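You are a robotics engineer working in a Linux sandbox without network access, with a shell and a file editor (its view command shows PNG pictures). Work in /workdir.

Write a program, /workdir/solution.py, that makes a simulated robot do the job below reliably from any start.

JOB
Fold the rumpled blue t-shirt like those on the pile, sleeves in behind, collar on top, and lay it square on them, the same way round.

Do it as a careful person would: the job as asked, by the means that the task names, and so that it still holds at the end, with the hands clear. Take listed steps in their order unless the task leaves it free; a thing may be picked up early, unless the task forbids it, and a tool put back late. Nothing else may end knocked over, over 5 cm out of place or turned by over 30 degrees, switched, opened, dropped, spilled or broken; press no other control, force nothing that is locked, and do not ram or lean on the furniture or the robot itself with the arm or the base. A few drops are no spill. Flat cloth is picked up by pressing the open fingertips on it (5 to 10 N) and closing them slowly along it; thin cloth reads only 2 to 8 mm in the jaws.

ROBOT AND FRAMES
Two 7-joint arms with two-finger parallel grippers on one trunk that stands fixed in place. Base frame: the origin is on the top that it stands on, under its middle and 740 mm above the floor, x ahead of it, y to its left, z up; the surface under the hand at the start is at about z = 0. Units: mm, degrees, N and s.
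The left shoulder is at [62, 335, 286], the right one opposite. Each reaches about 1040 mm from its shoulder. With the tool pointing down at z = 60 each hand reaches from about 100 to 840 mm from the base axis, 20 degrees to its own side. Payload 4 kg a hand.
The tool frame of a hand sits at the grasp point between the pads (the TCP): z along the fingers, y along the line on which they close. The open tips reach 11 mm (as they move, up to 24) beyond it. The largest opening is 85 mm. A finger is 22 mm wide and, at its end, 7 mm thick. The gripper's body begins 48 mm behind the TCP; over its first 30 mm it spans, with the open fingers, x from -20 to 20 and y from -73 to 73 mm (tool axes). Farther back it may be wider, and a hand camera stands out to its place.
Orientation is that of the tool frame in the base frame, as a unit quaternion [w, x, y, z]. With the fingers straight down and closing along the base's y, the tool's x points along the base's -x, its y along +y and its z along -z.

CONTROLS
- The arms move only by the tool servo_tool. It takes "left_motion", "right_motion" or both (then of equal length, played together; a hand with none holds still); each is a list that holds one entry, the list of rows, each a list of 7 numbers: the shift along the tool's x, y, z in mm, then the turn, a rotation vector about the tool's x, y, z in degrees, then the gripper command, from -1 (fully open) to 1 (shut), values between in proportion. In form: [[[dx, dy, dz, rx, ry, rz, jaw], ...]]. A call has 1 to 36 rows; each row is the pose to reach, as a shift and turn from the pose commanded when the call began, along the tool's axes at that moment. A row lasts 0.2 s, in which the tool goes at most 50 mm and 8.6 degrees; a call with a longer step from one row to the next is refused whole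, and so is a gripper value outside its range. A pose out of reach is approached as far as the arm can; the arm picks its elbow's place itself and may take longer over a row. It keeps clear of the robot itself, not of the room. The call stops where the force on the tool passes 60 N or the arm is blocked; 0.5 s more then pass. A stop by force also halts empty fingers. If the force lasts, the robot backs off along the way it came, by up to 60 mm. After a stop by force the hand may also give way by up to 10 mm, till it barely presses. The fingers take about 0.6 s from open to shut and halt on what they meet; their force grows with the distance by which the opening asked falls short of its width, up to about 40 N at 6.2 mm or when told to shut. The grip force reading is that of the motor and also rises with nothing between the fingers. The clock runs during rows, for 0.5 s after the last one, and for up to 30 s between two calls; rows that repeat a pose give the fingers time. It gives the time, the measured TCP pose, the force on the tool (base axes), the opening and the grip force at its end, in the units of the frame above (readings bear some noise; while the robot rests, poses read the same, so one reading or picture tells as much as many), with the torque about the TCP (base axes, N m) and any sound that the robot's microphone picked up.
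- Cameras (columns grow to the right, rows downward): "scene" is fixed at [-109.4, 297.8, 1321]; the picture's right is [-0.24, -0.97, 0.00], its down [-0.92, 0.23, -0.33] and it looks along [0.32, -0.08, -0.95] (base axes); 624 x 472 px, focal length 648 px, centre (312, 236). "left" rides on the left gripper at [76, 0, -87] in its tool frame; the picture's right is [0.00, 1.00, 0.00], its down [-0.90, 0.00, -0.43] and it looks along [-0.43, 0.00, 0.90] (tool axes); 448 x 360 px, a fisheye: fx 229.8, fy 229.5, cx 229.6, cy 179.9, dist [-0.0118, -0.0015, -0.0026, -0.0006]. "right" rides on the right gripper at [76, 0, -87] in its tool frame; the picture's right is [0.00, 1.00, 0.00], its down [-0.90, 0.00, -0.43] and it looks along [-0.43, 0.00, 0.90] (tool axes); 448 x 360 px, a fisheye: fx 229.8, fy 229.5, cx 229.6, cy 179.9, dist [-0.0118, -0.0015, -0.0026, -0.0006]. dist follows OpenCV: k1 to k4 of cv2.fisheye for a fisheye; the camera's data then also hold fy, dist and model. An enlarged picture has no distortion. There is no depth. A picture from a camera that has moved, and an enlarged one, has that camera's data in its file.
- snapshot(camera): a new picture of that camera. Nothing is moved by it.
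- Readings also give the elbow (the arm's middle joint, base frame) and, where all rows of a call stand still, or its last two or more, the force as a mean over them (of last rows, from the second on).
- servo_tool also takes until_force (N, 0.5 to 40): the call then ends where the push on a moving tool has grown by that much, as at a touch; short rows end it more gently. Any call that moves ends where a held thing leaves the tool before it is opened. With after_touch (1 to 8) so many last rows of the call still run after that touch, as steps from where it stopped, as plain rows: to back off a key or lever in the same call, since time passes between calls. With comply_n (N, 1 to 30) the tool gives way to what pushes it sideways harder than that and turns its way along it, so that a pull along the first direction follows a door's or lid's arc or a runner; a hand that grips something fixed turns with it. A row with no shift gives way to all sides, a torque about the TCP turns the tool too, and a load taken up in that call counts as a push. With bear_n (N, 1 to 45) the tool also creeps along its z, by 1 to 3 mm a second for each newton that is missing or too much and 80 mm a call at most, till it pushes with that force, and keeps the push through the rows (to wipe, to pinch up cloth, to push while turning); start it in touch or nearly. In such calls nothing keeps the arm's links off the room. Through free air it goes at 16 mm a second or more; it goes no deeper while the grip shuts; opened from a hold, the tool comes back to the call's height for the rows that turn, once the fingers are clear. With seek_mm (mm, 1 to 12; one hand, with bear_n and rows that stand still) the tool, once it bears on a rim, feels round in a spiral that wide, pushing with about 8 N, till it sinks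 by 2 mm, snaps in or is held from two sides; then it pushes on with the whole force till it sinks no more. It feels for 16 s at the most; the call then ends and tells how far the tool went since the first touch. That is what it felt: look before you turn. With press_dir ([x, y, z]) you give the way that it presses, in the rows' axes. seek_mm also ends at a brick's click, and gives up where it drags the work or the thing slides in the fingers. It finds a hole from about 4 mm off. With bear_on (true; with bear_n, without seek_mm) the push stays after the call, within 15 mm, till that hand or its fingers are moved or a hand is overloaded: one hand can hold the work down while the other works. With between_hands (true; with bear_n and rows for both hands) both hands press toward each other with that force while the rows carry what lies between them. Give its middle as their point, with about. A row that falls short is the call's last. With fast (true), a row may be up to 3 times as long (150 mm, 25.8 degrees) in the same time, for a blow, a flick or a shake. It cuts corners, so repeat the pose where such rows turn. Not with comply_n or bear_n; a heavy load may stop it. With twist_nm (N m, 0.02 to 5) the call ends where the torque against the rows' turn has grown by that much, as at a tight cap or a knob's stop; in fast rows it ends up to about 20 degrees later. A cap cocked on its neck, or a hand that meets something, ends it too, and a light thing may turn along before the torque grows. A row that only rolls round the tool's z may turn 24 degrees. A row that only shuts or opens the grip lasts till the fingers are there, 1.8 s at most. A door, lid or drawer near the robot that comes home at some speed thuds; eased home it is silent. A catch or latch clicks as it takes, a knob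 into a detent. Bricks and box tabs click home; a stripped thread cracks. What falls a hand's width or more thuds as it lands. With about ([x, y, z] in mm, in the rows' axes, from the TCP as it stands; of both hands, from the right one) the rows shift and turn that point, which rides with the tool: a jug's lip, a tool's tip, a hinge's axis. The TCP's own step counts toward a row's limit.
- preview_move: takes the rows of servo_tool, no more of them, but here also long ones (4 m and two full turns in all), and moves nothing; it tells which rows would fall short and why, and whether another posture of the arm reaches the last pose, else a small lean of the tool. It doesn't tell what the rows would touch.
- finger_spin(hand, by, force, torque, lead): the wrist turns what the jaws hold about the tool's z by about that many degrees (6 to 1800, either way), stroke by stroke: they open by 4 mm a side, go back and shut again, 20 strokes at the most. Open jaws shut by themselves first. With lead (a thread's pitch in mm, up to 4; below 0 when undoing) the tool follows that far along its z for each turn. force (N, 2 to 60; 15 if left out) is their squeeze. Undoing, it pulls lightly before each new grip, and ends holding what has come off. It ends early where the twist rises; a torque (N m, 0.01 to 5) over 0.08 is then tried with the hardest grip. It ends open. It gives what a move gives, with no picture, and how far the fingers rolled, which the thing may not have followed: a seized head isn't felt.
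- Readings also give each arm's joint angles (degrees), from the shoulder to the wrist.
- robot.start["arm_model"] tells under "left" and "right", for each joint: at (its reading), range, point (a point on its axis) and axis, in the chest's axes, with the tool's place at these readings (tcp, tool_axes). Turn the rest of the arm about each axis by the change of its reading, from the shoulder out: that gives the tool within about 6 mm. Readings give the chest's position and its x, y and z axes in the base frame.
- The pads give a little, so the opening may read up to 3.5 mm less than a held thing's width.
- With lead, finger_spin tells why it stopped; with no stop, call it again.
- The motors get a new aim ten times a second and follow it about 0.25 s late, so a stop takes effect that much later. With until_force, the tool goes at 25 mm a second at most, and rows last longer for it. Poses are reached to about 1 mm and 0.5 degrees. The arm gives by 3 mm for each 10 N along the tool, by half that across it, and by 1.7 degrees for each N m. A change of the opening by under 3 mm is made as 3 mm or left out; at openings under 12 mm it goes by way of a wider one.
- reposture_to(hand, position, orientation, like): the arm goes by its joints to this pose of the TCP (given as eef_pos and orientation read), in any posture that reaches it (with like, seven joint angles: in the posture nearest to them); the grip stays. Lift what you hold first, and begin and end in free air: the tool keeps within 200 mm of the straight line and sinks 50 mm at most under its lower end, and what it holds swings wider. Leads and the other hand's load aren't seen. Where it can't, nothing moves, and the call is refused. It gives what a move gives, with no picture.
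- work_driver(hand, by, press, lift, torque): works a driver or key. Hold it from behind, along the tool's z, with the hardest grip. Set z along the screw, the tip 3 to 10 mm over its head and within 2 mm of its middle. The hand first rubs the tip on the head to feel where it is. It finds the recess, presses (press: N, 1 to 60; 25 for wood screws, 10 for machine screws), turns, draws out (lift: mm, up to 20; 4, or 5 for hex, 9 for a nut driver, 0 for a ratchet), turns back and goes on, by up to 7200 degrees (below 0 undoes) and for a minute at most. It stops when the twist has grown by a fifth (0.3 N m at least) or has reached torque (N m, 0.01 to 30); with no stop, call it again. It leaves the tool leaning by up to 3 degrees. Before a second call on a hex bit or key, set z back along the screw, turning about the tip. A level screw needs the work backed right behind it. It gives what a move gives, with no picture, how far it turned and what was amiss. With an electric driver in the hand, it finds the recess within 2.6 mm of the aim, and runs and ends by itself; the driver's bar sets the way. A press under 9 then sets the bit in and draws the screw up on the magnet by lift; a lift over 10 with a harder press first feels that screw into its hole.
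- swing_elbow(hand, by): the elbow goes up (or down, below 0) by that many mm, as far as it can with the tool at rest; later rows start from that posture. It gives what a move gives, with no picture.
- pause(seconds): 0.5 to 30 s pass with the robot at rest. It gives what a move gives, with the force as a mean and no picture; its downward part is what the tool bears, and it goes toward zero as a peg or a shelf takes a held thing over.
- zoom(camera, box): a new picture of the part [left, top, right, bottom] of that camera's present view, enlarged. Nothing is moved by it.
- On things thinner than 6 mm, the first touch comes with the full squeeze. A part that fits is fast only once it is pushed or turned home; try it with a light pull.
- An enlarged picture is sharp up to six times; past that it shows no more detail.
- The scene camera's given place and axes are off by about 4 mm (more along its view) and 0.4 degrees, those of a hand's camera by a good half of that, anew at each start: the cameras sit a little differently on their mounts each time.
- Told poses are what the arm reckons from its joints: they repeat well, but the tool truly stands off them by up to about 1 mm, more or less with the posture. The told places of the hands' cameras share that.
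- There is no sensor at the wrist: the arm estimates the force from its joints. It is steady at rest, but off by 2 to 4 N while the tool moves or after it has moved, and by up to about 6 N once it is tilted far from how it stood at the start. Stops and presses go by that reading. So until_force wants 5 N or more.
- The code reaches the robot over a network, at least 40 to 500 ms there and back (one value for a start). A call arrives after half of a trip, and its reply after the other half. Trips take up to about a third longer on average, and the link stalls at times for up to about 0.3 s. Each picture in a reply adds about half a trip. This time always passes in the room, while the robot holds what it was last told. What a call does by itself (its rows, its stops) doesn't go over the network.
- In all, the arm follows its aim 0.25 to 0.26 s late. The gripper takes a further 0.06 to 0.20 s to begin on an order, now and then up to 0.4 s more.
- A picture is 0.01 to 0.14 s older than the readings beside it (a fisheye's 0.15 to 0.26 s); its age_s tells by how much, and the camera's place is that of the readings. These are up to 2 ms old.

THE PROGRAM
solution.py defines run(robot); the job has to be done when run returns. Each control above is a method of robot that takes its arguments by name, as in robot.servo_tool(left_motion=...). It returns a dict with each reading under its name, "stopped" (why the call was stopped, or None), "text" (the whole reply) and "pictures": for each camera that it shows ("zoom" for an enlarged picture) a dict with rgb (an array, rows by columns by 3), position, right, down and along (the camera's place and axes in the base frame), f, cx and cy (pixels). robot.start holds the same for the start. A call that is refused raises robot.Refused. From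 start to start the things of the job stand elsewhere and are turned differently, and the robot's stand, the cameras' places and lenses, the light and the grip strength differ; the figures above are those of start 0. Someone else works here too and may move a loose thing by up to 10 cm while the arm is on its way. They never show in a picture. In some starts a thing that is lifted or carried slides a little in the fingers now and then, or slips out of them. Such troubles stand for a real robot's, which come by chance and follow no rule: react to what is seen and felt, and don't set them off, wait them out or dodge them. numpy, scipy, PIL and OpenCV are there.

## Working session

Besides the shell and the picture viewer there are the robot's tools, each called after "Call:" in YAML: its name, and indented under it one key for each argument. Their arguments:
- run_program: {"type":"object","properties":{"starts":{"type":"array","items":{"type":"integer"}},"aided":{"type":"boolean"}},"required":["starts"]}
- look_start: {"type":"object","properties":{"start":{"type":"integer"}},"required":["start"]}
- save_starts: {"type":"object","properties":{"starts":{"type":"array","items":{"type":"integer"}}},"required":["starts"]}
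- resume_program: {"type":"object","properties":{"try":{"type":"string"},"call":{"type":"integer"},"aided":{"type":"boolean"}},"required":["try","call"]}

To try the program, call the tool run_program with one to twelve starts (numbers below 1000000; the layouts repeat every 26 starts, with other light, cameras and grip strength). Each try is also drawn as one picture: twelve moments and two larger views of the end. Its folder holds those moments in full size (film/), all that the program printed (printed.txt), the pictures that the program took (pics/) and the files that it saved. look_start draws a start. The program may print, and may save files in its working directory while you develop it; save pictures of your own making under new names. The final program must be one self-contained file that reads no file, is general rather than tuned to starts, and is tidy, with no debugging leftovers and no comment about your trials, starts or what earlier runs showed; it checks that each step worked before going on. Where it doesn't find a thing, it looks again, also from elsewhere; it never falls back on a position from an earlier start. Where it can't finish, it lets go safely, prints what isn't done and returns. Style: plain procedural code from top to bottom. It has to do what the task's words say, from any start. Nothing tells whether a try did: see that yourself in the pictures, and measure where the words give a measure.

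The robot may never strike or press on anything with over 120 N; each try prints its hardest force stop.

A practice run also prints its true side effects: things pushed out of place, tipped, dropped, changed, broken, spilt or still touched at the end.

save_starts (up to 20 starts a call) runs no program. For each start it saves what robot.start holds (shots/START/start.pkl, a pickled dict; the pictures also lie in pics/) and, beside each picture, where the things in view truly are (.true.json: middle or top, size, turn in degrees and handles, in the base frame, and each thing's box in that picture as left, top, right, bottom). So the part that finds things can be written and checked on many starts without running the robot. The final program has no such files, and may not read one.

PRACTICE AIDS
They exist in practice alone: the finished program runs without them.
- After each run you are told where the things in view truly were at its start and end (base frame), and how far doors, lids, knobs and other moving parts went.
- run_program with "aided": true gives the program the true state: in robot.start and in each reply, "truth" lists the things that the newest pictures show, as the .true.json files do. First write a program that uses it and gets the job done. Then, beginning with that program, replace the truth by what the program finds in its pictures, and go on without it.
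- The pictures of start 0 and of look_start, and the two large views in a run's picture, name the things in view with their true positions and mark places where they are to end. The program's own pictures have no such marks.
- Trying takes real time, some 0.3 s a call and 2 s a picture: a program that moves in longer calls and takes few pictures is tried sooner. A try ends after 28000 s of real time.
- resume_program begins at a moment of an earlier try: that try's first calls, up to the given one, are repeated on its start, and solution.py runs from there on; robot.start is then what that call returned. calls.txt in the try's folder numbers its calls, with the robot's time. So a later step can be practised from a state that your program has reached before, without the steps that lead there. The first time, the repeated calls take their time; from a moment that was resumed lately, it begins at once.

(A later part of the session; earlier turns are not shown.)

```bash
cd /workdir; cat src/3_see.py src/4_plan.py
```

```text
# ------------------------------------------------------------------ seeing

def pixels(picture, points, z):
    """Where points at height z show in a hand camera's picture, and whether they do."""
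    offset = np.stack([points.real, points.imag, np.full(points.shape, z)], -1) - picture["position"]
    flat = offset @ picture["right"] + 1j * (offset @ picture["down"])
    angle = np.arctan2(abs(flat), offset @ picture["along"])
    flat *= angle * np.polyval([*picture["dist"][::-1], 1], angle ** 2) / (abs(flat) + 1e-9)
    column, row = picture["cx"] + picture["f"] * flat.real, picture["cy"] + picture["fy"] * flat.imag
    height, width = picture["rgb"].shape[:2]
    fingers = (flat.imag > 0.34) | (abs(abs(flat.real) - 0.39) < 0.6 * flat.imag - 0.01) & (flat.imag > 0.1)
    seen = (angle < 1.03) & (column > 1) & (column < width - 2) & (row > 1) & ~fingers
    return column.astype(np.float32), row.astype(np.float32), seen


def sample(image, points):
    index = (points - CORNER) / CELL
    return image[np.clip(np.rint(index.real), 0, CELLS - 1).astype(int), np.clip(np.rint(index.imag), 0, CELLS - 1).astype(int)]


def opened(mask, cells):
    disc = cv2.getStructuringElement(cv2.MORPH_ELLIPSE, (cells, cells))
    return cv2.morphologyEx(mask.astype(np.uint8), cv2.MORPH_OPEN, disc) > 0


def depth_in(mask):
    """Distance from a mask's outline, in mm, positive inside."""
    inside, outside = (cv2.distanceTransform(m.astype(np.uint8), cv2.DIST_L2, 5) for m in (mask, ~mask))
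    return CELL * np.where(mask, inside - 0.5, 0.5 - outside)


def glaring(picture):
    return (picture["rgb"].min(2) > 245).mean() > 0.15


def plan_view(picture, z=5):
    """A picture seen from above at height z, in colours relative to the table's."""
    column, row, seen = pixels(picture, PLAN, z)
    rgb = cv2.remap(cv2.GaussianBlur(picture["rgb"], (0, 0), 0.6), column, row, cv2.INTER_LINEAR)
    on_table = world["on_table"] if "on_table" in world else abs(PLAN - 200) < 450
    colours = rgb[seen & on_table]
    if len(colours) < 500:
        colours = rgb[seen]
    split = cv2.threshold(colours[:, 0].copy(), 0, 255, cv2.THRESH_OTSU)[0]
    colour = rgb.astype(np.float32) / np.median(colours[colours[:, 0] > split], axis=0).astype(np.float32)
    red, green, blue = colour.transpose(2, 0, 1)
    cloth = opened(seen & ((blue - red > 0.04) & (red > 0.6) if glaring(picture) else blue - 1.25 * red > 0.08), 3)
    labels, count = ndimage.label(seen & ~cloth)
    size, by_cloth, by_edge = (np.bincount(labels[where], minlength=count + 1)
                               for where in (seen, ndimage.binary_dilation(cloth), ndimage.binary_dilation(~seen)))
    filled = cloth | (labels > 0) & ((size * CELL ** 2 < 22000) & (by_cloth > 1.8 * by_edge))[labels]
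    return {"seen": seen, "cloth": filled, "print": filled & (red > 0.65), "red": red, "blue": blue, "z": z, "eye": picture["position"],
            "tan": seen & (red > 1.2 * blue) & (red > 0.55),
            "table": seen & (green > 0.7) & (abs(blue - red) < 0.11 * green) & (abs(green - red) < 0.07 * green)}


def photo(hand):
    """A picture from a hand's camera, taken again if it is badly exposed."""
    for _ in range(2):
        picture = rig["robot"].snapshot(camera=hand)["pictures"][hand]
        rig["n"] += 1; log(" ", rig["n"], "snap", hand)  #dev
        if hand == "scene": return  #dev
        rig["dazzled"][hand] = glaring(picture)
        if not glaring(picture) and np.percentile(picture["rgb"], 90) > 70:
            break
    return picture


def pile_box():
    return (place(world["pile"], -FOLD_LENGTH / 2), world["pile"][1]), FOLD_LENGTH / 2, FOLD_HALF


def patches(mask):
    """The middles of the two largest patches in a mask."""
    labels, count = ndimage.label(ndimage.binary_dilation(mask, iterations=12))
    return [PLAN[mask & (labels == 1 + i)].mean() for i in np.argsort(-np.bincount(labels[mask], minlength=count + 1)[1:])[:2]]


def find_table(views):
    """The rectangle round the robot's foot that holds the most table and the least else."""
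    votes = sum(np.where(view["table"], 1.0, -1.0) * (view["seen"] & ~view["cloth"]) for view in views)
    votes = np.clip(votes, -1, 1) - 0.02
    steps = np.arange(-1100, 1101, 10.0)
    middle, best = len(steps) // 2, (-np.inf,)
    for way in turn(np.arange(0, 90, 1.5)):
        grid = sample(np.pad(votes[1:-1, 1:-1], 1, constant_values=-0.02), way * (steps[:, None] + 1j * steps))
        spans = [slice(middle - 15, middle + 15)] * 2
        for axis in (0, 1) * 3:
            sums = np.cumsum(grid[:, spans[1]].sum(1) if axis == 0 else grid[spans[0]].sum(0))
            spans[axis] = slice(np.argmin(sums[:middle - 10]) + 1, middle + 10 + np.argmax(sums[middle + 10:]) + 1)
        best = max(best, (grid[spans[0], spans[1]].sum(), bearing(way), *[(steps[s][0], steps[s][-1]) for s in spans]))
    way, (x0, x1), (y0, y1) = turn(best[1]), best[2], best[3]
    halves = (x1 - x0) / 2 + 5, (y1 - y0) / 2 + 5
    return (way * complex(x0 + x1, y0 + y1) / 2, way * (1 if halves[0] > halves[1] else 1j)), max(halves), min(halves)


def find_bench(views):
    """The bench with the tan top that stands against a long edge of the table, as a box that points away from it."""
    votes = sum(np.where(view["tan"], 1, -1) * view["seen"] for view in views)
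    (centre, way), length, half = world["table"]
    along, beyond = np.arange(-length - 200, length + 200, 10), half + np.arange(-60, 170, 10)
    bench, most = ((centre + 5000j * way, 1j * way), 400, 400), 6
    for frame in ((centre, way), (centre, -way)):
        band = np.sign(sample(votes, place(frame, along[:, None] + 1j * beyond)))
        score = np.where((band[:, 10:] > 0).mean(1) > 0.15, 1, np.where(band[:, 10:].any(1), -1, 0.01))
        sums = np.r_[0, np.cumsum(score)]
        last = np.argmax(sums - np.minimum.accumulate(sums))
        first = np.argmin(sums[:last + 1])
        if sums[last] - sums[first] > most:
            share = (band[first:last] > 0).sum(0)
            edge, ends = beyond[np.argmax(share > share.max() / 2)] - 5, along[[first, last - 1]]
            bench = (place(frame, ends.mean() + 1j * (edge + 400)), 1j * frame[1]), 400, np.ptp(ends) / 2 + 100
            most = sums[last] - sums[first]
    return bench


def top_edge(across):
    """The shirt's outline along the neck, shoulders and sleeves."""
    slope = np.interp(abs(across), [NECK_HALF, SEAM_HALF, SLEEVE_HALF], [0, SEAM_DOWN, SLEEVE_DOWN])
    return 1j * across - slope - NECK_DIP * over(1 - (across / NECK_HALF) ** 2)


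def find_pile(view, centre):
    """The frame of a folded shirt whose print lies near centre, or None."""
    printed = PLAN[opened(view["print"], 2) & (abs(PLAN - centre) < 190)]
    if len(printed) < 300:
        return None
    side, back = np.linspace(-125, 125, 21), np.linspace(-70, -320, 9)
    outline = np.r_[top_edge(side) - 6, back + 139j, 4 - FOLD_LENGTH + 1j * side[::-2], back[::-1] - 139j] + FOLD_LENGTH / 2
    band, depth = mesh([-42, -48, -54], side[3:-3]), depth_in(view["cloth"])
    centre, way = printed.mean(), 1
    for size, angles in ((6, np.arange(0, 360, 4.0)), (2.5, np.arange(-4, 4.1)), (1, np.arange(-1.2, 1.3, 0.3))):
        steps = size * np.arange(-4, 5)
        frames = (centre + mesh(steps, steps))[:, None, None], (way * turn(angles))[:, None]
        at = place(frames, outline)
        miss = np.where(sample(view["seen"], at), np.minimum(abs(sample(depth, at)), 12), 6).mean(-1)
        way_round = (sample(view["red"], place(frames, band)) - sample(view["red"], place(frames, -band))).mean(-1)
        i, j = np.unravel_index(np.argmin(miss - 15 * np.minimum(way_round, 0.15)), miss.shape)
        centre, way = frames[0][i, 0, 0], frames[1][j, 0]
    log("pile", fr((centre, way)), "miss %.1f %.2f" % (miss[i, j], way_round[i, j]))  #dev
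    return (centre + FOLD_LENGTH / 2 * way, way) if miss[i, j] < 6 and way_round[i, j] > 0.08 else None


def find_shirt(view):
    """Adds to a view the loose shirt's mask, and where the view can tell about it."""
    eye = complex(*view["eye"][:2])
    at_top = eye + (PLAN - eye) * (view["eye"][2] - PILE_Z) / (view["eye"][2] - view["z"])
    hidden = np.maximum(inside(pile_box(), PLAN), inside(pile_box(), at_top)) > -13
    view["pile_moved"] = (view["table"] & ~view["cloth"] & (inside(pile_box(), at_top) > 15)).sum() * CELL ** 2 > 3000
    view["known"] = view["seen"] & ~hidden & (inside(world["table"], PLAN) > -15)
    labels, count = ndimage.label(opened(view["cloth"] & view["known"], 5))
    sizes = np.bincount(labels.ravel(), minlength=2)[1:]
    if sizes.max() * CELL ** 2 < 2500:
        view["shirt"] = np.zeros_like(hidden)
    else:
        view["shirt"] = ndimage.binary_dilation(labels == 1 + np.argmax(sizes), iterations=4) & view["cloth"] & view["known"]
    return view


def outline_of(mask):
    """The outline of a mask, counter-clockwise, with a point every CELL."""
    cells = max(cv2.findContours(mask.astype(np.uint8), cv2.RETR_EXTERNAL, cv2.CHAIN_APPROX_NONE)[0], key=len)[::-1, 0]
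    points = CORNER + CELL * (ndimage.gaussian_filter1d(cells.astype(float), 1.2, axis=0, mode="wrap") @ [1j, 1])
    if (points.conj() * np.roll(points, -1)).imag.sum() < 0:
        points = points[::-1]
    run = np.cumsum(abs(points - np.roll(points, 1)))
    return np.interp(np.arange(0, run[-1], CELL), run, points, period=run[-1])


def find_yoke(view):
    """The shirt's frame and the edges of its shoulders from the neck outward, if they lie open.

    The neck is a hollow between two corners of the outline, with a straight edge beyond each.
    """
    if view["shirt"].sum() * CELL ** 2 < HEAP_AREA:
        return None, None
    outline = outline_of(view["shirt"])
    first, count = (a.ravel()[:, None] for a in np.meshgrid(np.arange(len(outline)), np.arange(36, 69)))
    neck = outline[np.rint(first + count * np.linspace(0, 1, 15)).astype(int) % len(outline)]
    edges = outline[np.array([first - np.arange(110), first + count + np.arange(110)]) % len(outline)]
    chord = neck[:, -1:] - neck[:, :1]
    frame = (neck[:, :1] + neck[:, -1:]) / 2, chord / (abs(chord) + 1e-6) / 1j + 1e-9
    neck, bow = local(frame, neck), 1 - np.linspace(-1, 1, 15) ** 2
    dip = -neck.real @ bow / (bow @ bow)
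    miss = 0.6 * abs(neck.real + dip[:, None] * bow).mean(1) + 0.2 * abs(dip - 18) + 0.035 * abs(abs(chord[:, 0]) - 2 * NECK_HALF)
    corner = bearing((np.roll(outline, -6) - outline) / (outline - np.roll(outline, 6) + 1e-6))
    smooth = []
    for side, edge, end in zip((-1, 1), local(frame, edges), (first, first + count)):
        run = edge[:, 26] - edge[:, 0] + 1e-6
        miss += 0.4 * abs(((edge[:, :27] - edge[:, :1]) / run[:, None]).imag).mean(1) * abs(run) + 0.04 * abs(side * bearing(run) - 115)
        miss += 0.1 * over(38, corner[end[:, 0] % len(outline)])
        smooth.append((abs(corner[(end + side * np.arange(10, 110)) % len(outline)]) < 18).mean(1))
    miss += 8 * (1 - np.maximum(*smooth))
    clear = depth_in(view["known"]) > 4
    miss += 6 * (~sample(clear, np.c_[place(frame, neck), edges[0, :, :30], edges[1, :, :30]])).mean(1)
    printed = PLAN[opened(view["print"] & view["shirt"], 2)]
    if len(printed) > 150:
        miss += np.minimum(0.03 * abs(local(frame, printed.mean())[:, 0] + PRINT_DOWN), 4) - 1.5
    i = np.argmin(miss)
    frame = frame[0][i, 0], frame[1][i, 0]
    chest = place(frame, mesh(np.arange(-150, -50, 20), np.arange(-100, 101, 20)))
    filled = (sample(view["shirt"], chest) | ~sample(view["known"], chest)).mean()
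    far = abs(first[:, 0] - first[i, 0]) > 30  #dev
    log("yoke", fr(frame), "miss %.1f next %.1f filled %.2f dip %.0f chord %.0f" % (miss[i], miss[far].min(), filled, dip[i], abs(chord[i, 0])), ri(local(frame, edges[:, i, 30])), len(printed) and ri(local(frame, printed.mean())))  #dev
    V["last"] = frame, edges[:, i, :44]  #dev
    return (frame, edges[:, i]) if miss[i] < 8.3 and dip[i] > 5 and filled > 0.85 else (None, None)


def find_print(view, mask):
    """The frame of the shirt within mask, if the whole print on its chest lies flat in view."""
    printed = view["print"] & ndimage.binary_dilation(mask, iterations=14)
    if printed.sum() < 300:
        return None
    level = (np.median(view["blue"][mask & view["cloth"]]) + np.percentile(view["blue"][printed], 90)) / 2
    white = opened(printed & (view["blue"] > level), 5)
    V["white"] = white  #dev
    labels, count = ndimage.label(ndimage.binary_dilation(white, iterations=5))
    points = PLAN[white & (labels == 1 + np.argmax(np.bincount(labels[white], minlength=2)[1:]))]
    if len(points) < 300:
        return None
    frame = points.mean(), 1j * turn(bearing(((points - points.mean()) ** 2).sum()) / 2)
    band = mesh(np.arange(-55, -25, 3), np.arange(-85, 86, 5))
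    way_round = (sample(view["red"], place(frame, band)) - sample(view["red"], place(frame, -band))).mean()
    frame = frame[0], frame[1] * np.copysign(1, way_round)
    columns = np.arange(-88, 89, 2.0)
    upper = sample(white, place(frame, np.arange(0, 35, 0.5) + 1j * columns[:, None])).sum(1) / 2
    whole = upper > 0.7 * np.median(upper)
    frame = frame[0], frame[1] * turn(-np.degrees(np.polyfit(columns[whole], upper[whole], 1)[0]) if whole.sum() > 9 else 0)
    points = local(frame, points)
    along, across = np.percentile(points.real, [2, 98]), np.percentile(points.imag, [0.5, 99.5])
    log("print", fr(frame), len(points), ri(along), ri(across), "%.2f" % way_round)  #dev
    if abs(np.ptp(across) - PRINT_WIDTH) > 18 or abs(np.ptp(along) - PRINT_HEIGHT) > 9 or abs(way_round) < 0.03:
        return None
    return place(frame, PRINT_DOWN + 1j * across.mean()), frame[1]


def face_up(view, frame):
    return sample(view["print"], place(frame, mesh(np.arange(-280, -120, 4), np.arange(-130, 131, 4)))).sum() > 25


def cross_fold(view, frame):
    """How far below the neck the cloth ends, and by how many degrees that edge is askew; None where it doesn't show."""
    down, across = np.arange(200, 520), np.arange(-190, 191, 10.0)
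    columns = place(frame, 1j * across[:, None] - down)
    ends = np.argmin(np.c_[sample(view["shirt"], columns)[:, :-1], np.zeros(len(across), bool)], axis=1)
    shown = sample(view["known"], place(frame, 1j * across - down[ends] - 3)) & (ends > 0) | (down[ends] > FOLD_LENGTH + 40)
    log("ends", ri(np.where(shown, down[ends], 0)[::2]))  #dev
    if shown.sum() < 6:
        return None
    slope = stats.theilslopes(down[ends][shown], across[shown])[0] if np.ptp(across[shown]) > 150 else 0
    return np.median((down[ends] - slope * across)[shown]), np.degrees(slope)


def side_edges(view, frame, down):
    """How far the cloth reaches from the middle to either side, that far below the neck."""
    across = np.arange(SHIRT_HALF + 1.0)
    lines = place(frame, np.arange(-30, 31, 10) - down + 1j * np.multiply.outer([1, -1], across)[..., None])
    cloth = (sample(view["shirt"], lines) | ~sample(view["known"], lines)).all(-1)
    return np.cumprod(cloth, axis=1).sum(1)


# ------------------------------------------------------------------ choosing places
# Costs are in mm by which something is too near, too far or off the table.

def room(points):
    """Distance from the pile, the post's foot and the arms' bases."""
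    posts = [abs(points - post) - 50 for post in (0, -80, *rig["base"].values())]
    return np.minimum.reduce([-inside(pile_box(), points), *posts])


def crowding(points, margin):
    return over(margin, room(points)) + over(margin, inside(world["table"], points))


def by_bench(points, margin=0):
    """Cost of a hand that is low at points."""
    return 3 * over(inside(world["bench"], points), -BENCH_GAP - margin)


def overhang(points, most):
    """Cost of cloth that reaches more than most past the table's edge, or touches the bench."""
    return over(-most, inside(world["table"], points)) + 2 * over(inside(world["bench"], points), -20)


def off_line(point, start, end):
    share = np.clip(((point - start) / (end - start + 1e-6)).real, 0, 1)
    return abs(start + share * (end - start) - point)


def strain(hand, points, nearest=275, farthest=710):
    """Cost of reaching points; the default range is that of an upright tool on the table."""
    base = rig["base"][hand]
    radius = abs(points - base)
    return (over(nearest, radius) + over(radius, farthest) + 5 * over(OUTWARD[hand] * heading(hand, points), 175)
            + over(130, off_line(POST, base, points)) + over(190, off_line(rig["base"][OTHER[hand]], base, points)))


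def clash(points):
    """Cost of two hands that stand in the way of each other's arms."""
    left, right, bases = points["left"], points["right"], rig["base"]
    gap = np.minimum(off_line(left, bases["right"], right), off_line(right, bases["left"], left))

    def side(point, start, end):
        return np.sign(((point - start) / (end - start + 1e-6)).imag)

    crossed = ((side(left, bases["right"], right) != side(bases["left"], bases["right"], right))
               & (side(right, bases["left"], left) != side(bases["right"], bases["left"], left)))
    gap = np.where(crossed, -gap, gap)
    return over(190, gap) + 3 * over(135, gap)


def pair_cost(points, nearest=160, farthest=820):
    return sum(strain(hand, points[hand], nearest, farthest) for hand in HANDS) + clash(points)


def pinch_cost(points, closing, margin):
    """Cost of pinching with both hands, with a margin for errors; a tool may tilt about the line of closing but not along it."""
    total = pair_cost(points, 160 + margin, 840 - margin)
    for hand, point in points.items():
        out = point - rig["base"][hand]
        tilting = over(250 + margin, abs(out)) + over(abs(out), 730 - margin)
        total = total + (0.15 + abs((unit(out) / closing).real)) * tilting + crowding(point, 25 + margin) + by_bench(point, 5 + margin) / 2
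    return total


def either_way(one, other, nearest, farthest):
    """Cost of taking two points, each with the hand that suits it."""
    return np.minimum(*(pair_cost(dict(zip(hands, (one, other))), nearest, farthest) for hands in (HANDS, HANDS[::-1])))


def covered(frame, start, end, half, margin, points):
    """Cost of points that are under a strip of cloth along a frame, or within margin of it."""
    strip = (place(frame, (start + end) / 2), frame[1]), (end - start) / 2, half
    return sum(over(inside(strip, point), -margin) for point in points)


def swept_cost(*strip):
    depth = covered(*strip, (0, *rig["base"].values()))
    return 2 * depth + 4 * over(depth, 35)


def path_cost(frame, grips, high, low):
    """Cost of a pair of hands that passes offsets in a frame, first high and then low."""
    return (2 * sum(pair_cost(placed(frame, grips, offset)) for offset in (*high, *low))
            + 2 * sum(by_bench(point) for offset in low for point in placed(frame, grips, offset).values()))


def pile_cost(*strip):
    return covered(*strip, place(world["pile"], np.r_[mesh([-33, -FOLD_LENGTH], [-FOLD_HALF, FOLD_HALF]), -FOLD_LENGTH / 2, 0]))


def any_closing(hand, point, wish):
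    """The wished line of closing, or one on which both fingertips touch where the tool has to tilt."""
    out = point - rig["base"][hand]
    return wish / abs(wish) if abs(least_tilt(np.array([abs(out)]), np.zeros(1))[0]) < 3.5 else 1j * out / abs(out)


def apart(half, along=0):
    """Grips in a frame, to both sides of its axis."""
    return {hand: along + 1j * OUTWARD[hand] * half for hand in HANDS}


def placed(frame, points, offset=0):
    return {hand: place(frame, point + offset) for hand, point in points.items()}


def best_frame(cost):
    """The frame on the table with the least cost, and that cost."""
    origins = PLAN[::16, ::16][inside(world["table"], PLAN[::16, ::16]) > -40]
    ways = turn(np.arange(0, 360, 10.0))
    for size in (10, 4, 0):
        frames = np.repeat(origins, len(ways)), np.tile(ways, len(origins))
        costs = cost(frames)
        origin, way = (part[np.argmin(costs)] for part in frames)
        steps = size * np.arange(-4, 5)
        origins, ways = origin + mesh(steps, steps), way * turn(steps / 4)
    return (origin, way), costs.min()


def look(points, z=5, hands=HANDS):
    """Take a picture of points with the empty hand that sees them best."""
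    options = []
    for hand in hands:
        headings = OUTWARD[hand] * np.arange(-80, 171, 10.0)
        radius, out, swivel = (a.ravel() for a in np.meshgrid(np.arange(260, 601, 40.0), headings, np.arange(-90, 91, 30.0)))
        stand = rig["base"][hand] + radius * turn(out)
        eye = stand + 76 * turn(out + swivel)
        seen = (points - eye[:, None]) / turn(out + swivel)[:, None]
        height = LOOK_Z + 110 - z
        cost = (over(seen.real, 0.3 * height) + 0.3 * over(-0.6 * height, seen.real) + 0.7 * over(-0.8 * height, seen.real)
                + over(abs(seen.imag), height)).max(1) + 400 * rig["dazzled"][hand]
        cost += 0.2 * abs(eye - points.mean()) + 0.05 * abs(stand - spot(hand)) + 0.1 * abs(swivel)
        cost += 5 * (over(120, off_line(POST, rig["base"][hand], stand)) + over(150, abs(eye - POST))) + over(abs(out), 100)
        if holds(OTHER[hand]):
            for busy in rig["busy"]:
                cost += 5 * (clash({hand: stand, OTHER[hand]: busy}) + over(250, np.minimum(abs(stand - busy), abs(eye - busy) + 30)))
        i = np.argmin(cost)
        options.append((cost[i], hand, aim(stand[i], LOOK_Z, out[i] + swivel[i], OPEN, 0j)))
    _, hand, goal = min(options, key=lambda option: option[0])
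    return hand, goal


def view_of(points, z=5):
    """A plan view of points, with the other hand out of the way."""
    hand, goal = look(points, z)
    legs = leg({hand: goal, OTHER[hand]: rest(OTHER[hand])}, 100), leg({}, rows=1)
    try:
        move(*legs)
    except RuntimeError:
        unwind(0)
        move(*legs)
    return plan_view(photo(hand), z)
```

```bash
cd /workdir; sed -n 1,300p src/5_job.py
```

```text
# ------------------------------------------------------------------ the steps of the job

def glance(stands):
    """Pictures from hands at (degrees outward, radius, yaw outward)."""
    move(leg({hand: aim(rig["base"][hand] + radius * turn(out * OUTWARD[hand]), LOOK_Z, yaw * OUTWARD[hand], OPEN, 0j)
              for hand, (out, radius, yaw) in stands.items()}, 100), leg({}, rows=2))
    return [photo(hand) for hand in stands]


def survey():
    """Find the table, the bench beside it, the pile and roughly the shirt."""
    unwind(0)
    pictures = []
    for out, radius in ((30, 380), (-15, 380), (75, 380), (160, 330)):
        if "pile" in world:
            break
        pictures += glance(dict.fromkeys(HANDS, (out, radius, out)))
        if out < 75:
            continue
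        for hand in HANDS:
            if out < 90 and rig["dazzled"][OTHER[hand]] and not rig["dazzled"][hand]:
                pictures += glance({hand: (-65, 560, 0)})
        clear = [picture for picture in pictures if not glaring(picture)]
        views = [plan_view(picture, 0) for picture in (clear if len(clear) > 3 else pictures)]
        world["table"] = find_table(views)
        world["on_table"] = inside(world["table"], PLAN) > 0
        world["bench"] = find_bench([plan_view(picture, BENCH_Z) for picture in clear or pictures])
        log("table", fr(world["table"][0]), ri(world["table"][1:]), "bench", fr(world["bench"][0]), ri(world["bench"][1:]))  #dev
        cloth = np.any([view["cloth"] for view in views], axis=0) & world["on_table"]
        printed = np.any([opened(view["print"], 3) for view in views], axis=0) & world["on_table"]
        for centre in patches(printed) + (patches(opened(cloth, 21)) if out > 90 else []):
            if "pile" not in world:
                locate_pile(centre)
    if "pile" not in world:
        raise RuntimeError("I can't find the pile")
    loose = opened(cloth & (inside(pile_box(), PLAN) < -40), 21)
    if not loose.any():
        raise RuntimeError("I can't find the shirt")
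    return PLAN[loose]


def locate_pile(centre):
    for _ in range(2):
        frame = find_pile(view_of(centre + 230 * turn(np.arange(0, 360, 45)), PILE_Z - 5), centre)
        if frame:
            world["pile"] = frame
            if abs(pile_box()[0][0] - centre) < 60:
                return
            centre = pile_box()[0][0]


def ring(points, margin=30):
    """A few points round a set of points."""
    ways = turn(np.arange(0, 360, 30))
    return points[np.argmax((points / ways[:, None]).real, axis=1)] + margin * ways


def see_shirt(points):
    """A view of the loose shirt, which is expected at points."""
    for _ in range(3):
        view = find_shirt(view_of(ring(points)))
        if view["pile_moved"]:
            log("PILE MOVED")  #dev
            locate_pile(pile_box()[0][0])
            view = find_shirt(view)
        if not view["shirt"].any():
            points = PLAN[world["on_table"] & (PLAN.real > 50) & (room(PLAN) > 100)]
            continue
        cut = ndimage.binary_dilation(view["shirt"]) & ~view["seen"] & (inside(world["table"], PLAN) > 0)
        if cut.sum() * CELL < 200 or find_print(view, view["shirt"]) or find_yoke(view)[0]:
            break
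        points = np.r_[PLAN[view["shirt"]], PLAN[cut] + 0.3 * (PLAN[cut] - PLAN[view["shirt"]].mean())]
    return view


def take_heap(view):
    """Take a heap by its top. Tells the hand."""
    eye = complex(*view["eye"][:2])
    centre = eye + 0.9 * (PLAN[view["shirt"]].mean() - eye)
    hand = min(HANDS, key=lambda h: strain(h, centre, 190) + 15 * (h == world["sleeve_hand"]))
    log("heap", hand, ri(centre))  #dev
    move(leg({hand: aim(centre, 240, heading(hand, centre), OPEN, 0j), OTHER[hand]: rest(OTHER[hand])}, 100),
         leg({hand: aim(z=130)}, 60), leg({hand: aim(z=72)}, 25), leg({hand: aim(gap=20)}, rows=2), leg({hand: aim(gap=SHUT)}))
    check_hold(hand)
    return hand


def take_corner(view, target=None, wished=None):
    """Pinch a corner of a shirt that lies anyhow, if it can be near target and with the wished hand. Tells the hand."""
    centre, cloth = PLAN[view["shirt"]].mean(), view["shirt"] | ~view["known"]
    depth = depth_in(cloth)
    rim = PLAN[view["shirt"] & (depth > 12) & (depth < 16)]
    cost = 3 * crowding(rim, 25) + 3 * by_bench(rim, 15) + 500 * sample(ndimage.uniform_filter(cloth.astype(np.float32), 45), rim)
    cost += -0.3 * abs(rim - centre) if target is None else 1.5 * abs(rim - target)
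    cost += sum(3 * over(60, abs(rim - point)) for point in world["tried"][-3:])
    costs = {hand: cost + 2 * strain(hand, rim, 250, 750) + 150 * (hand == OTHER.get(wished)) for hand in HANDS}
    hand = min(HANDS, key=lambda h: costs[h].min())
    point = rim[np.argmin(costs[hand])]
    world["tried"].append(point)
    log("corner", hand, ri(point), target is not None and ri(target), wished)  #dev
    move(leg({OTHER[hand]: rest(OTHER[hand])}, 100))
    pinch({hand: point}, {hand: any_closing(hand, point, 1j * (point - centre))})
    return hand


def trail(holder, top, first=()):
    """Hang the shirt from one hand and lay its lowest part on the table.

    Tells the tip of that tail, the way in which it was drawn, and the length that hung.
    """
    taker, run, sink = OTHER[holder], 430, 310

    def cost(frame):
        total = sum(crowding(place(frame, s), 120) for s in (30, 110, 190)) + crowding(place(frame, 300), 60) + crowding(place(frame, run), 20) / 2
        total = total + 3 * sum(strain(taker, place(frame, s), 300, 690) for s in (20, 190)) + sum(by_bench(place(frame, s), 90) for s in (0, run)) / 2
        total = total + 3 * sum(strain(holder, place(frame, s), 250, 720) for s in (0, run / 2, run))
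        total = total + 3 * clash({taker: place(frame, 190), holder: place(frame, run)})
        return total + 0.1 * abs(place(frame, run) - rig["base"][holder]) + 0.1 * abs(frame[0] - rig["base"][taker]) + 0.03 * abs(frame[0] - spot(holder))

    frame, worst = best_frame(cost)
    log("trail", holder, fr(frame), "cost %.0f" % worst)  #dev
    rig["busy"] = place(frame, np.array([0, run / 2, run]))
    _, stand = look(place(frame, mesh([-70, 260], [-110, 110])), hands=[taker])
    start = frame[0]
    legs = [*first, leg({holder: aim(z=max(rig["state"][holder][2], 200))}, 60),
            leg({holder: aim(start, min(top + 80, 800), heading(holder, start), lean=0j), taker: stand}, 80), leg({}, rows=2)]
    for _ in range(3):
        move(*legs, *[leg({holder: aim(place(frame, share * run), top - share * sink)}, 55) for share in (0, 0.25, 0.5, 0.75, 1)])
        check_hold(holder)
        points = local(frame, PLAN[find_shirt(plan_view(photo(taker)))["shirt"]])
        points = points[(abs(points.imag) < 200) & (points.real > -200)]
        landing = np.min(points.real, initial=run)
        length = top - landing * sink / run
        log("tail top %.0f landing %.0f" % (top, landing))  #dev
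        if landing < -50 and top < 700:
            top = min(top + 250, 790)
        elif landing > 220:
            top = max(length + 50 if landing < 330 else top - 230, sink + 90)
        else:
            tip = points[np.argmin(points.real)]
            return place(frame, points[abs(points - tip) < 32].mean()), frame[1], length
        legs = [leg({holder: aim(start, min(top + 60, 800))}, 80), leg({}, rows=2)]
    raise RuntimeError("no tail of the shirt shows on the table")


def tauten(grips, most):
    """Draw the hands apart till the cloth between them pulls. Tells the grips, as far apart as they then are."""
    span = abs(spot("left") - spot("right"))
    move(pair_leg(spanned(spots(), span + most), rig["state"]["left"][2], 5), until_force=6)
    check_hold(*HANDS)
    log("taut %.0f from %.0f, grips %.0f" % (abs(spot("left") - spot("right")) - 5, span, abs(grips["left"] - grips["right"])))  #dev
    return spanned(grips, abs(spot("left") - spot("right")) - 5)


def lift(shift, z):
    """Raise what both hands have pinched, toward the bulk of the cloth."""
    move(leg(both(z=60), 35), pair_leg({hand: spot(hand) + shift for hand in HANDS}, z, 60))
    check_hold(*HANDS)


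def carry(*legs):
    """Move the hanging shirt and let it come to rest."""
    move(*legs, leg({}, rows=3))
    check_hold(*HANDS)
    photo("scene")  #dev


def laying(frame, grips, path):
    """Legs that take the grips through a path of (offset in the frame, z)."""
    return [pair_leg(placed(frame, grips, offset), z) for offset, z in path]


def lay(legs):
    move(*legs, leg(both(gap=36), rows=2))
    draw_out(HANDS)


def plan_spread(half, sleeve_hand):
    """Where to lay a shirt that hangs by a sleeve and a hem corner, so that its shoulders can be taken.

    Tells the cost, the frame of the held line at the end, and each hand's side in it.
    """
    neck_line = np.array([-110 + 344j, -239 + 280j, -330 + 166j, -363 + 24j])
    shoulders = np.array([-150 + 310j, -345 + 75j])

    def cost(frame, side):
        grips = apart(side * half)
        total = 1.5 * path_cost(frame, grips, [-SPREAD_RUN], [-180, 0])
        total = total + sum(overhang(point, 0) for point in placed(frame, grips).values())
        total = total + sum(2 * overhang(place(frame, point), most) for most, points in
                            ((-100, [0]), (0, [-200j, 200j]), (150, mesh([-380], [-250, 250])), (150, mesh([-SPREAD_RUN], [-130, 130]))) for point in points)
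        total = total + swept_cost(frame, -SPREAD_RUN, 0, half, 85) + 120 * over(frame[1].real)
        for hand in HANDS:
            shape = (lambda p: p) if side * OUTWARD[hand] > 0 else np.conj
            bad = sum(crowding(place(frame, point), 45) for point in shape(neck_line)) + sum(by_bench(place(frame, point), 25) for point in shape(shoulders))
            bad = bad + 2 * either_way(*(place(frame, point) for point in shape(shoulders)), 280, 720)
            total = total + (1.0 if hand == sleeve_hand else 0.25) * np.minimum(bad, 250 + 0.1 * bad)
        return total

    (frame, worst), side = min(((best_frame(lambda f: cost(f, side)), side) for side in (1, -1)), key=lambda option: option[0][1])
    return worst, frame, side


def spread(hang, sleeve_hand):
    """Draw the shirt taut between the hands and lay it down. Tells the stage and where it lies."""
    worst, frame, side = plan_spread(hang / 2 - 20, sleeve_hand)
    log("spread", sleeve_hand, fr(frame), side, "cost %.0f" % worst)  #dev
    slack, wider = (placed(frame, apart(side * span / 2), 170 - SPREAD_RUN) for span in (hang - 170, hang - 110))
    low = min(HANDS, key=lambda hand: rig["state"][hand][2])
    move(leg({low: aim(z=150)}, 60), leg({hand: aim(point, 560, heading(hand, point)) for hand, point in slack.items()}, 70, paired=True),
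         pair_leg(wider, 560, 30))
    check_hold(*HANDS)
    grips = tauten(apart(side), 190)
    photo("scene")  #dev
    lay(laying(frame, grips, ((-SPREAD_RUN, 510), (5 - SPREAD_RUN, 470), (-SPREAD_RUN / 2, 255), (0, 40))))
    world["sleeve_end"] = place(frame, grips[sleeve_hand]), sleeve_hand
    return "spread", place(frame, mesh([-430, -50], [grip.imag for grip in grips.values()]))


def shake_out(holder, top, sleeve_hand):
    """Pass the lowest point from hand to hand till a sleeve and the far corner of the hem are held, and lay the shirt out."""
    first, passed = (), False
    for _ in range(6):
        tip, way, length = trail(holder, top, first)
        taker = OTHER[holder]
        log("tip", ri(tip), "hang %.0f" % length)  #dev
        try:
            pinch({taker: tip}, {taker: any_closing(taker, tip, 1j * way)})
        except RuntimeError:
            let_go([taker])
            first = ()
            continue
        if length > 640 and holds(holder) and passed:
            return spread(length, sleeve_hand)
        first = [leg({holder: aim(gap=OPEN), taker: aim(z=70)}, rows=3),
                 leg({holder: aim(spot(holder) + 30 * way, max(rig["state"][holder][2] + 60, 330)), taker: aim(z=200)}, 70)]
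        holder, top, passed = taker, 790, True
    raise RuntimeError("the shirt doesn't hang out")


def shoulder_grips(frame, edges, up):
    """Where each hand takes a shoulder, on the table and in the frame of the shirt face up, and the cost of reaching there.

    The farther out the shoulders are taken, the flatter the shirt hangs; but the edge has to lie straight up to there.
    """
    pattern = top_edge(np.arange(NECK_HALF, SLEEVE_HALF, 1.0))
    pattern = np.interp(CELL * np.arange(edges.shape[1]), np.cumsum(abs(np.diff(pattern, prepend=pattern[0]))), pattern)
    at = np.flatnonzero((pattern.imag > 110) & (pattern.imag < WIDE_GRIP + 2))[::-3]
    bend = over(np.maximum.accumulate(abs(pattern - pattern[0]) - abs(edges - edges[:, :1]), axis=1)[:, at + 4], 4)
    on_table, in_frame = edges[:, at] - 13 * frame[1], pattern[at] - 13
    single = crowding(on_table, 15) + by_bench(on_table, 5) + 4 * bend - 0.5 * in_frame.imag
    options = []
    for hands in (HANDS, HANDS[::-1]):
        reach = pair_cost(dict(zip(hands, (on_table[0][:, None], on_table[1]))), 230, 770)
        cost = reach + single[0][:, None] + single[1]
        i, j = np.unravel_index(np.argmin(cost), cost.shape)
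        grips = dict(zip(hands, (in_frame[i].conj(), in_frame[j]) if up else (in_frame[i], in_frame[j].conj())))
        options.append((cost[i, j] + 0.25 * world["flat"][np.sign(grips["left"].imag)], dict(zip(hands, (on_table[0, i], on_table[1, j]))),
                        grips, reach[i, j] + (crowding(on_table, 15) + by_bench(on_table, 5))[[0, 1], [i, j]].sum()))
    return min(options, key=lambda option: option[0])[1:]


def plan_flat(grips):
    """Where to lay the shirt flat from these grips, so that its chest shows and its waist can be taken."""
    def cost(frame):
        total = path_cost(frame, grips, [-FLAT_RUN], [-180, 0])
        total = total + np.minimum(*(2.5 * pinch_cost(placed(frame, apart(side * 205), -WAIST_LINE), frame[1], 25)
                                     + 0.5 * world["doubled"][side] for side in (1, -1)))
        total = total + sum(crowding(place(frame, p), 30) for p in mesh([-150, -240], [-100, 100]))
        total = total + 0.3 * sum(crowding(place(frame, p), 15) for p in (73j, -73j, *mesh([-300, -400], [-SHIRT_HALF, 0, SHIRT_HALF])))
        total = total + sum(overhang(place(frame, p), 90) for p in mesh([-60, -FLAT_RUN - 40], [-SHIRT_HALF, SHIRT_HALF]))
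        total = total + sum(by_bench(place(frame, p), -50) for p in mesh([-FLAT_RUN - 110], [-SHIRT_HALF, 0, SHIRT_HALF]))
        total = total + 0.3 * pile_cost(frame, -SHIRT_LENGTH, -40, SHIRT_HALF, 10)
        return total + swept_cost(frame, 40 - SHIRT_LENGTH, -60, SHIRT_HALF, 55) + 0.1 * swept_cost(frame, -290, -150, SLEEVE_HALF, 50)

    return best_frame(cost)


def lay_flat(view, frame, points, grips):
    """Hang the shirt by its shoulders and lay it flat, face up."""
    middle, gap = sum(points.values()) / 2, 44
    closings = {hand: any_closing(hand, point, frame[1]) for hand, point in points.items()}
    shifts = {hand: closings[hand] * ((middle - point) / abs(middle - point) / closings[hand]).real * gap / 2 for hand, point in points.items()}
    grips = {hand: point - 1j * np.sign(point.imag) * (3 + abs(shifts[hand])) for hand, point in grips.items()}
    goal, worst = plan_flat(grips)
    log("lay flat", fr(frame), "up" if face_up(view, frame) else "down", ri(list(points.values())), ri(list(grips.values())), "to", fr(goal), "cost %.0f" % worst)  #dev
    run = max(run for run in range(FLAT_RUN, 681, 20) if run == FLAT_RUN or (
        pair_cost(placed(goal, grips, -run)) + swept_cost(goal, -run - 50, -FLAT_RUN - 50, SHIRT_HALF, 60) < 20
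        and not overhang(place(goal, mesh([-run - 50], [-200, 200])), 70).any()))
    pinch(points, closings, goals=placed(goal, grips), gap=gap, shifts=shifts)
    lift(0.6 * (PLAN[view["shirt"]].mean() - middle), 450)
    grips = tauten(grips, 70 + over(abs(grips["left"] - grips["right"]), abs(points["left"] - points["right"])))
    carry(pair_leg(placed(goal, grips, -run), 690, 60))
    log("run", run)  #dev
    lay(laying(goal, grips, ((-run, 40 + 0.85 * run), (-run / 2, 40 + 0.42 * run), (0, 35))))
    world["laid"] = goal
    return "flat", place(goal, mesh([10, -450], [-250, 250]))


def side_grips(side, collar_hand, length=FOLD_LENGTH):
```

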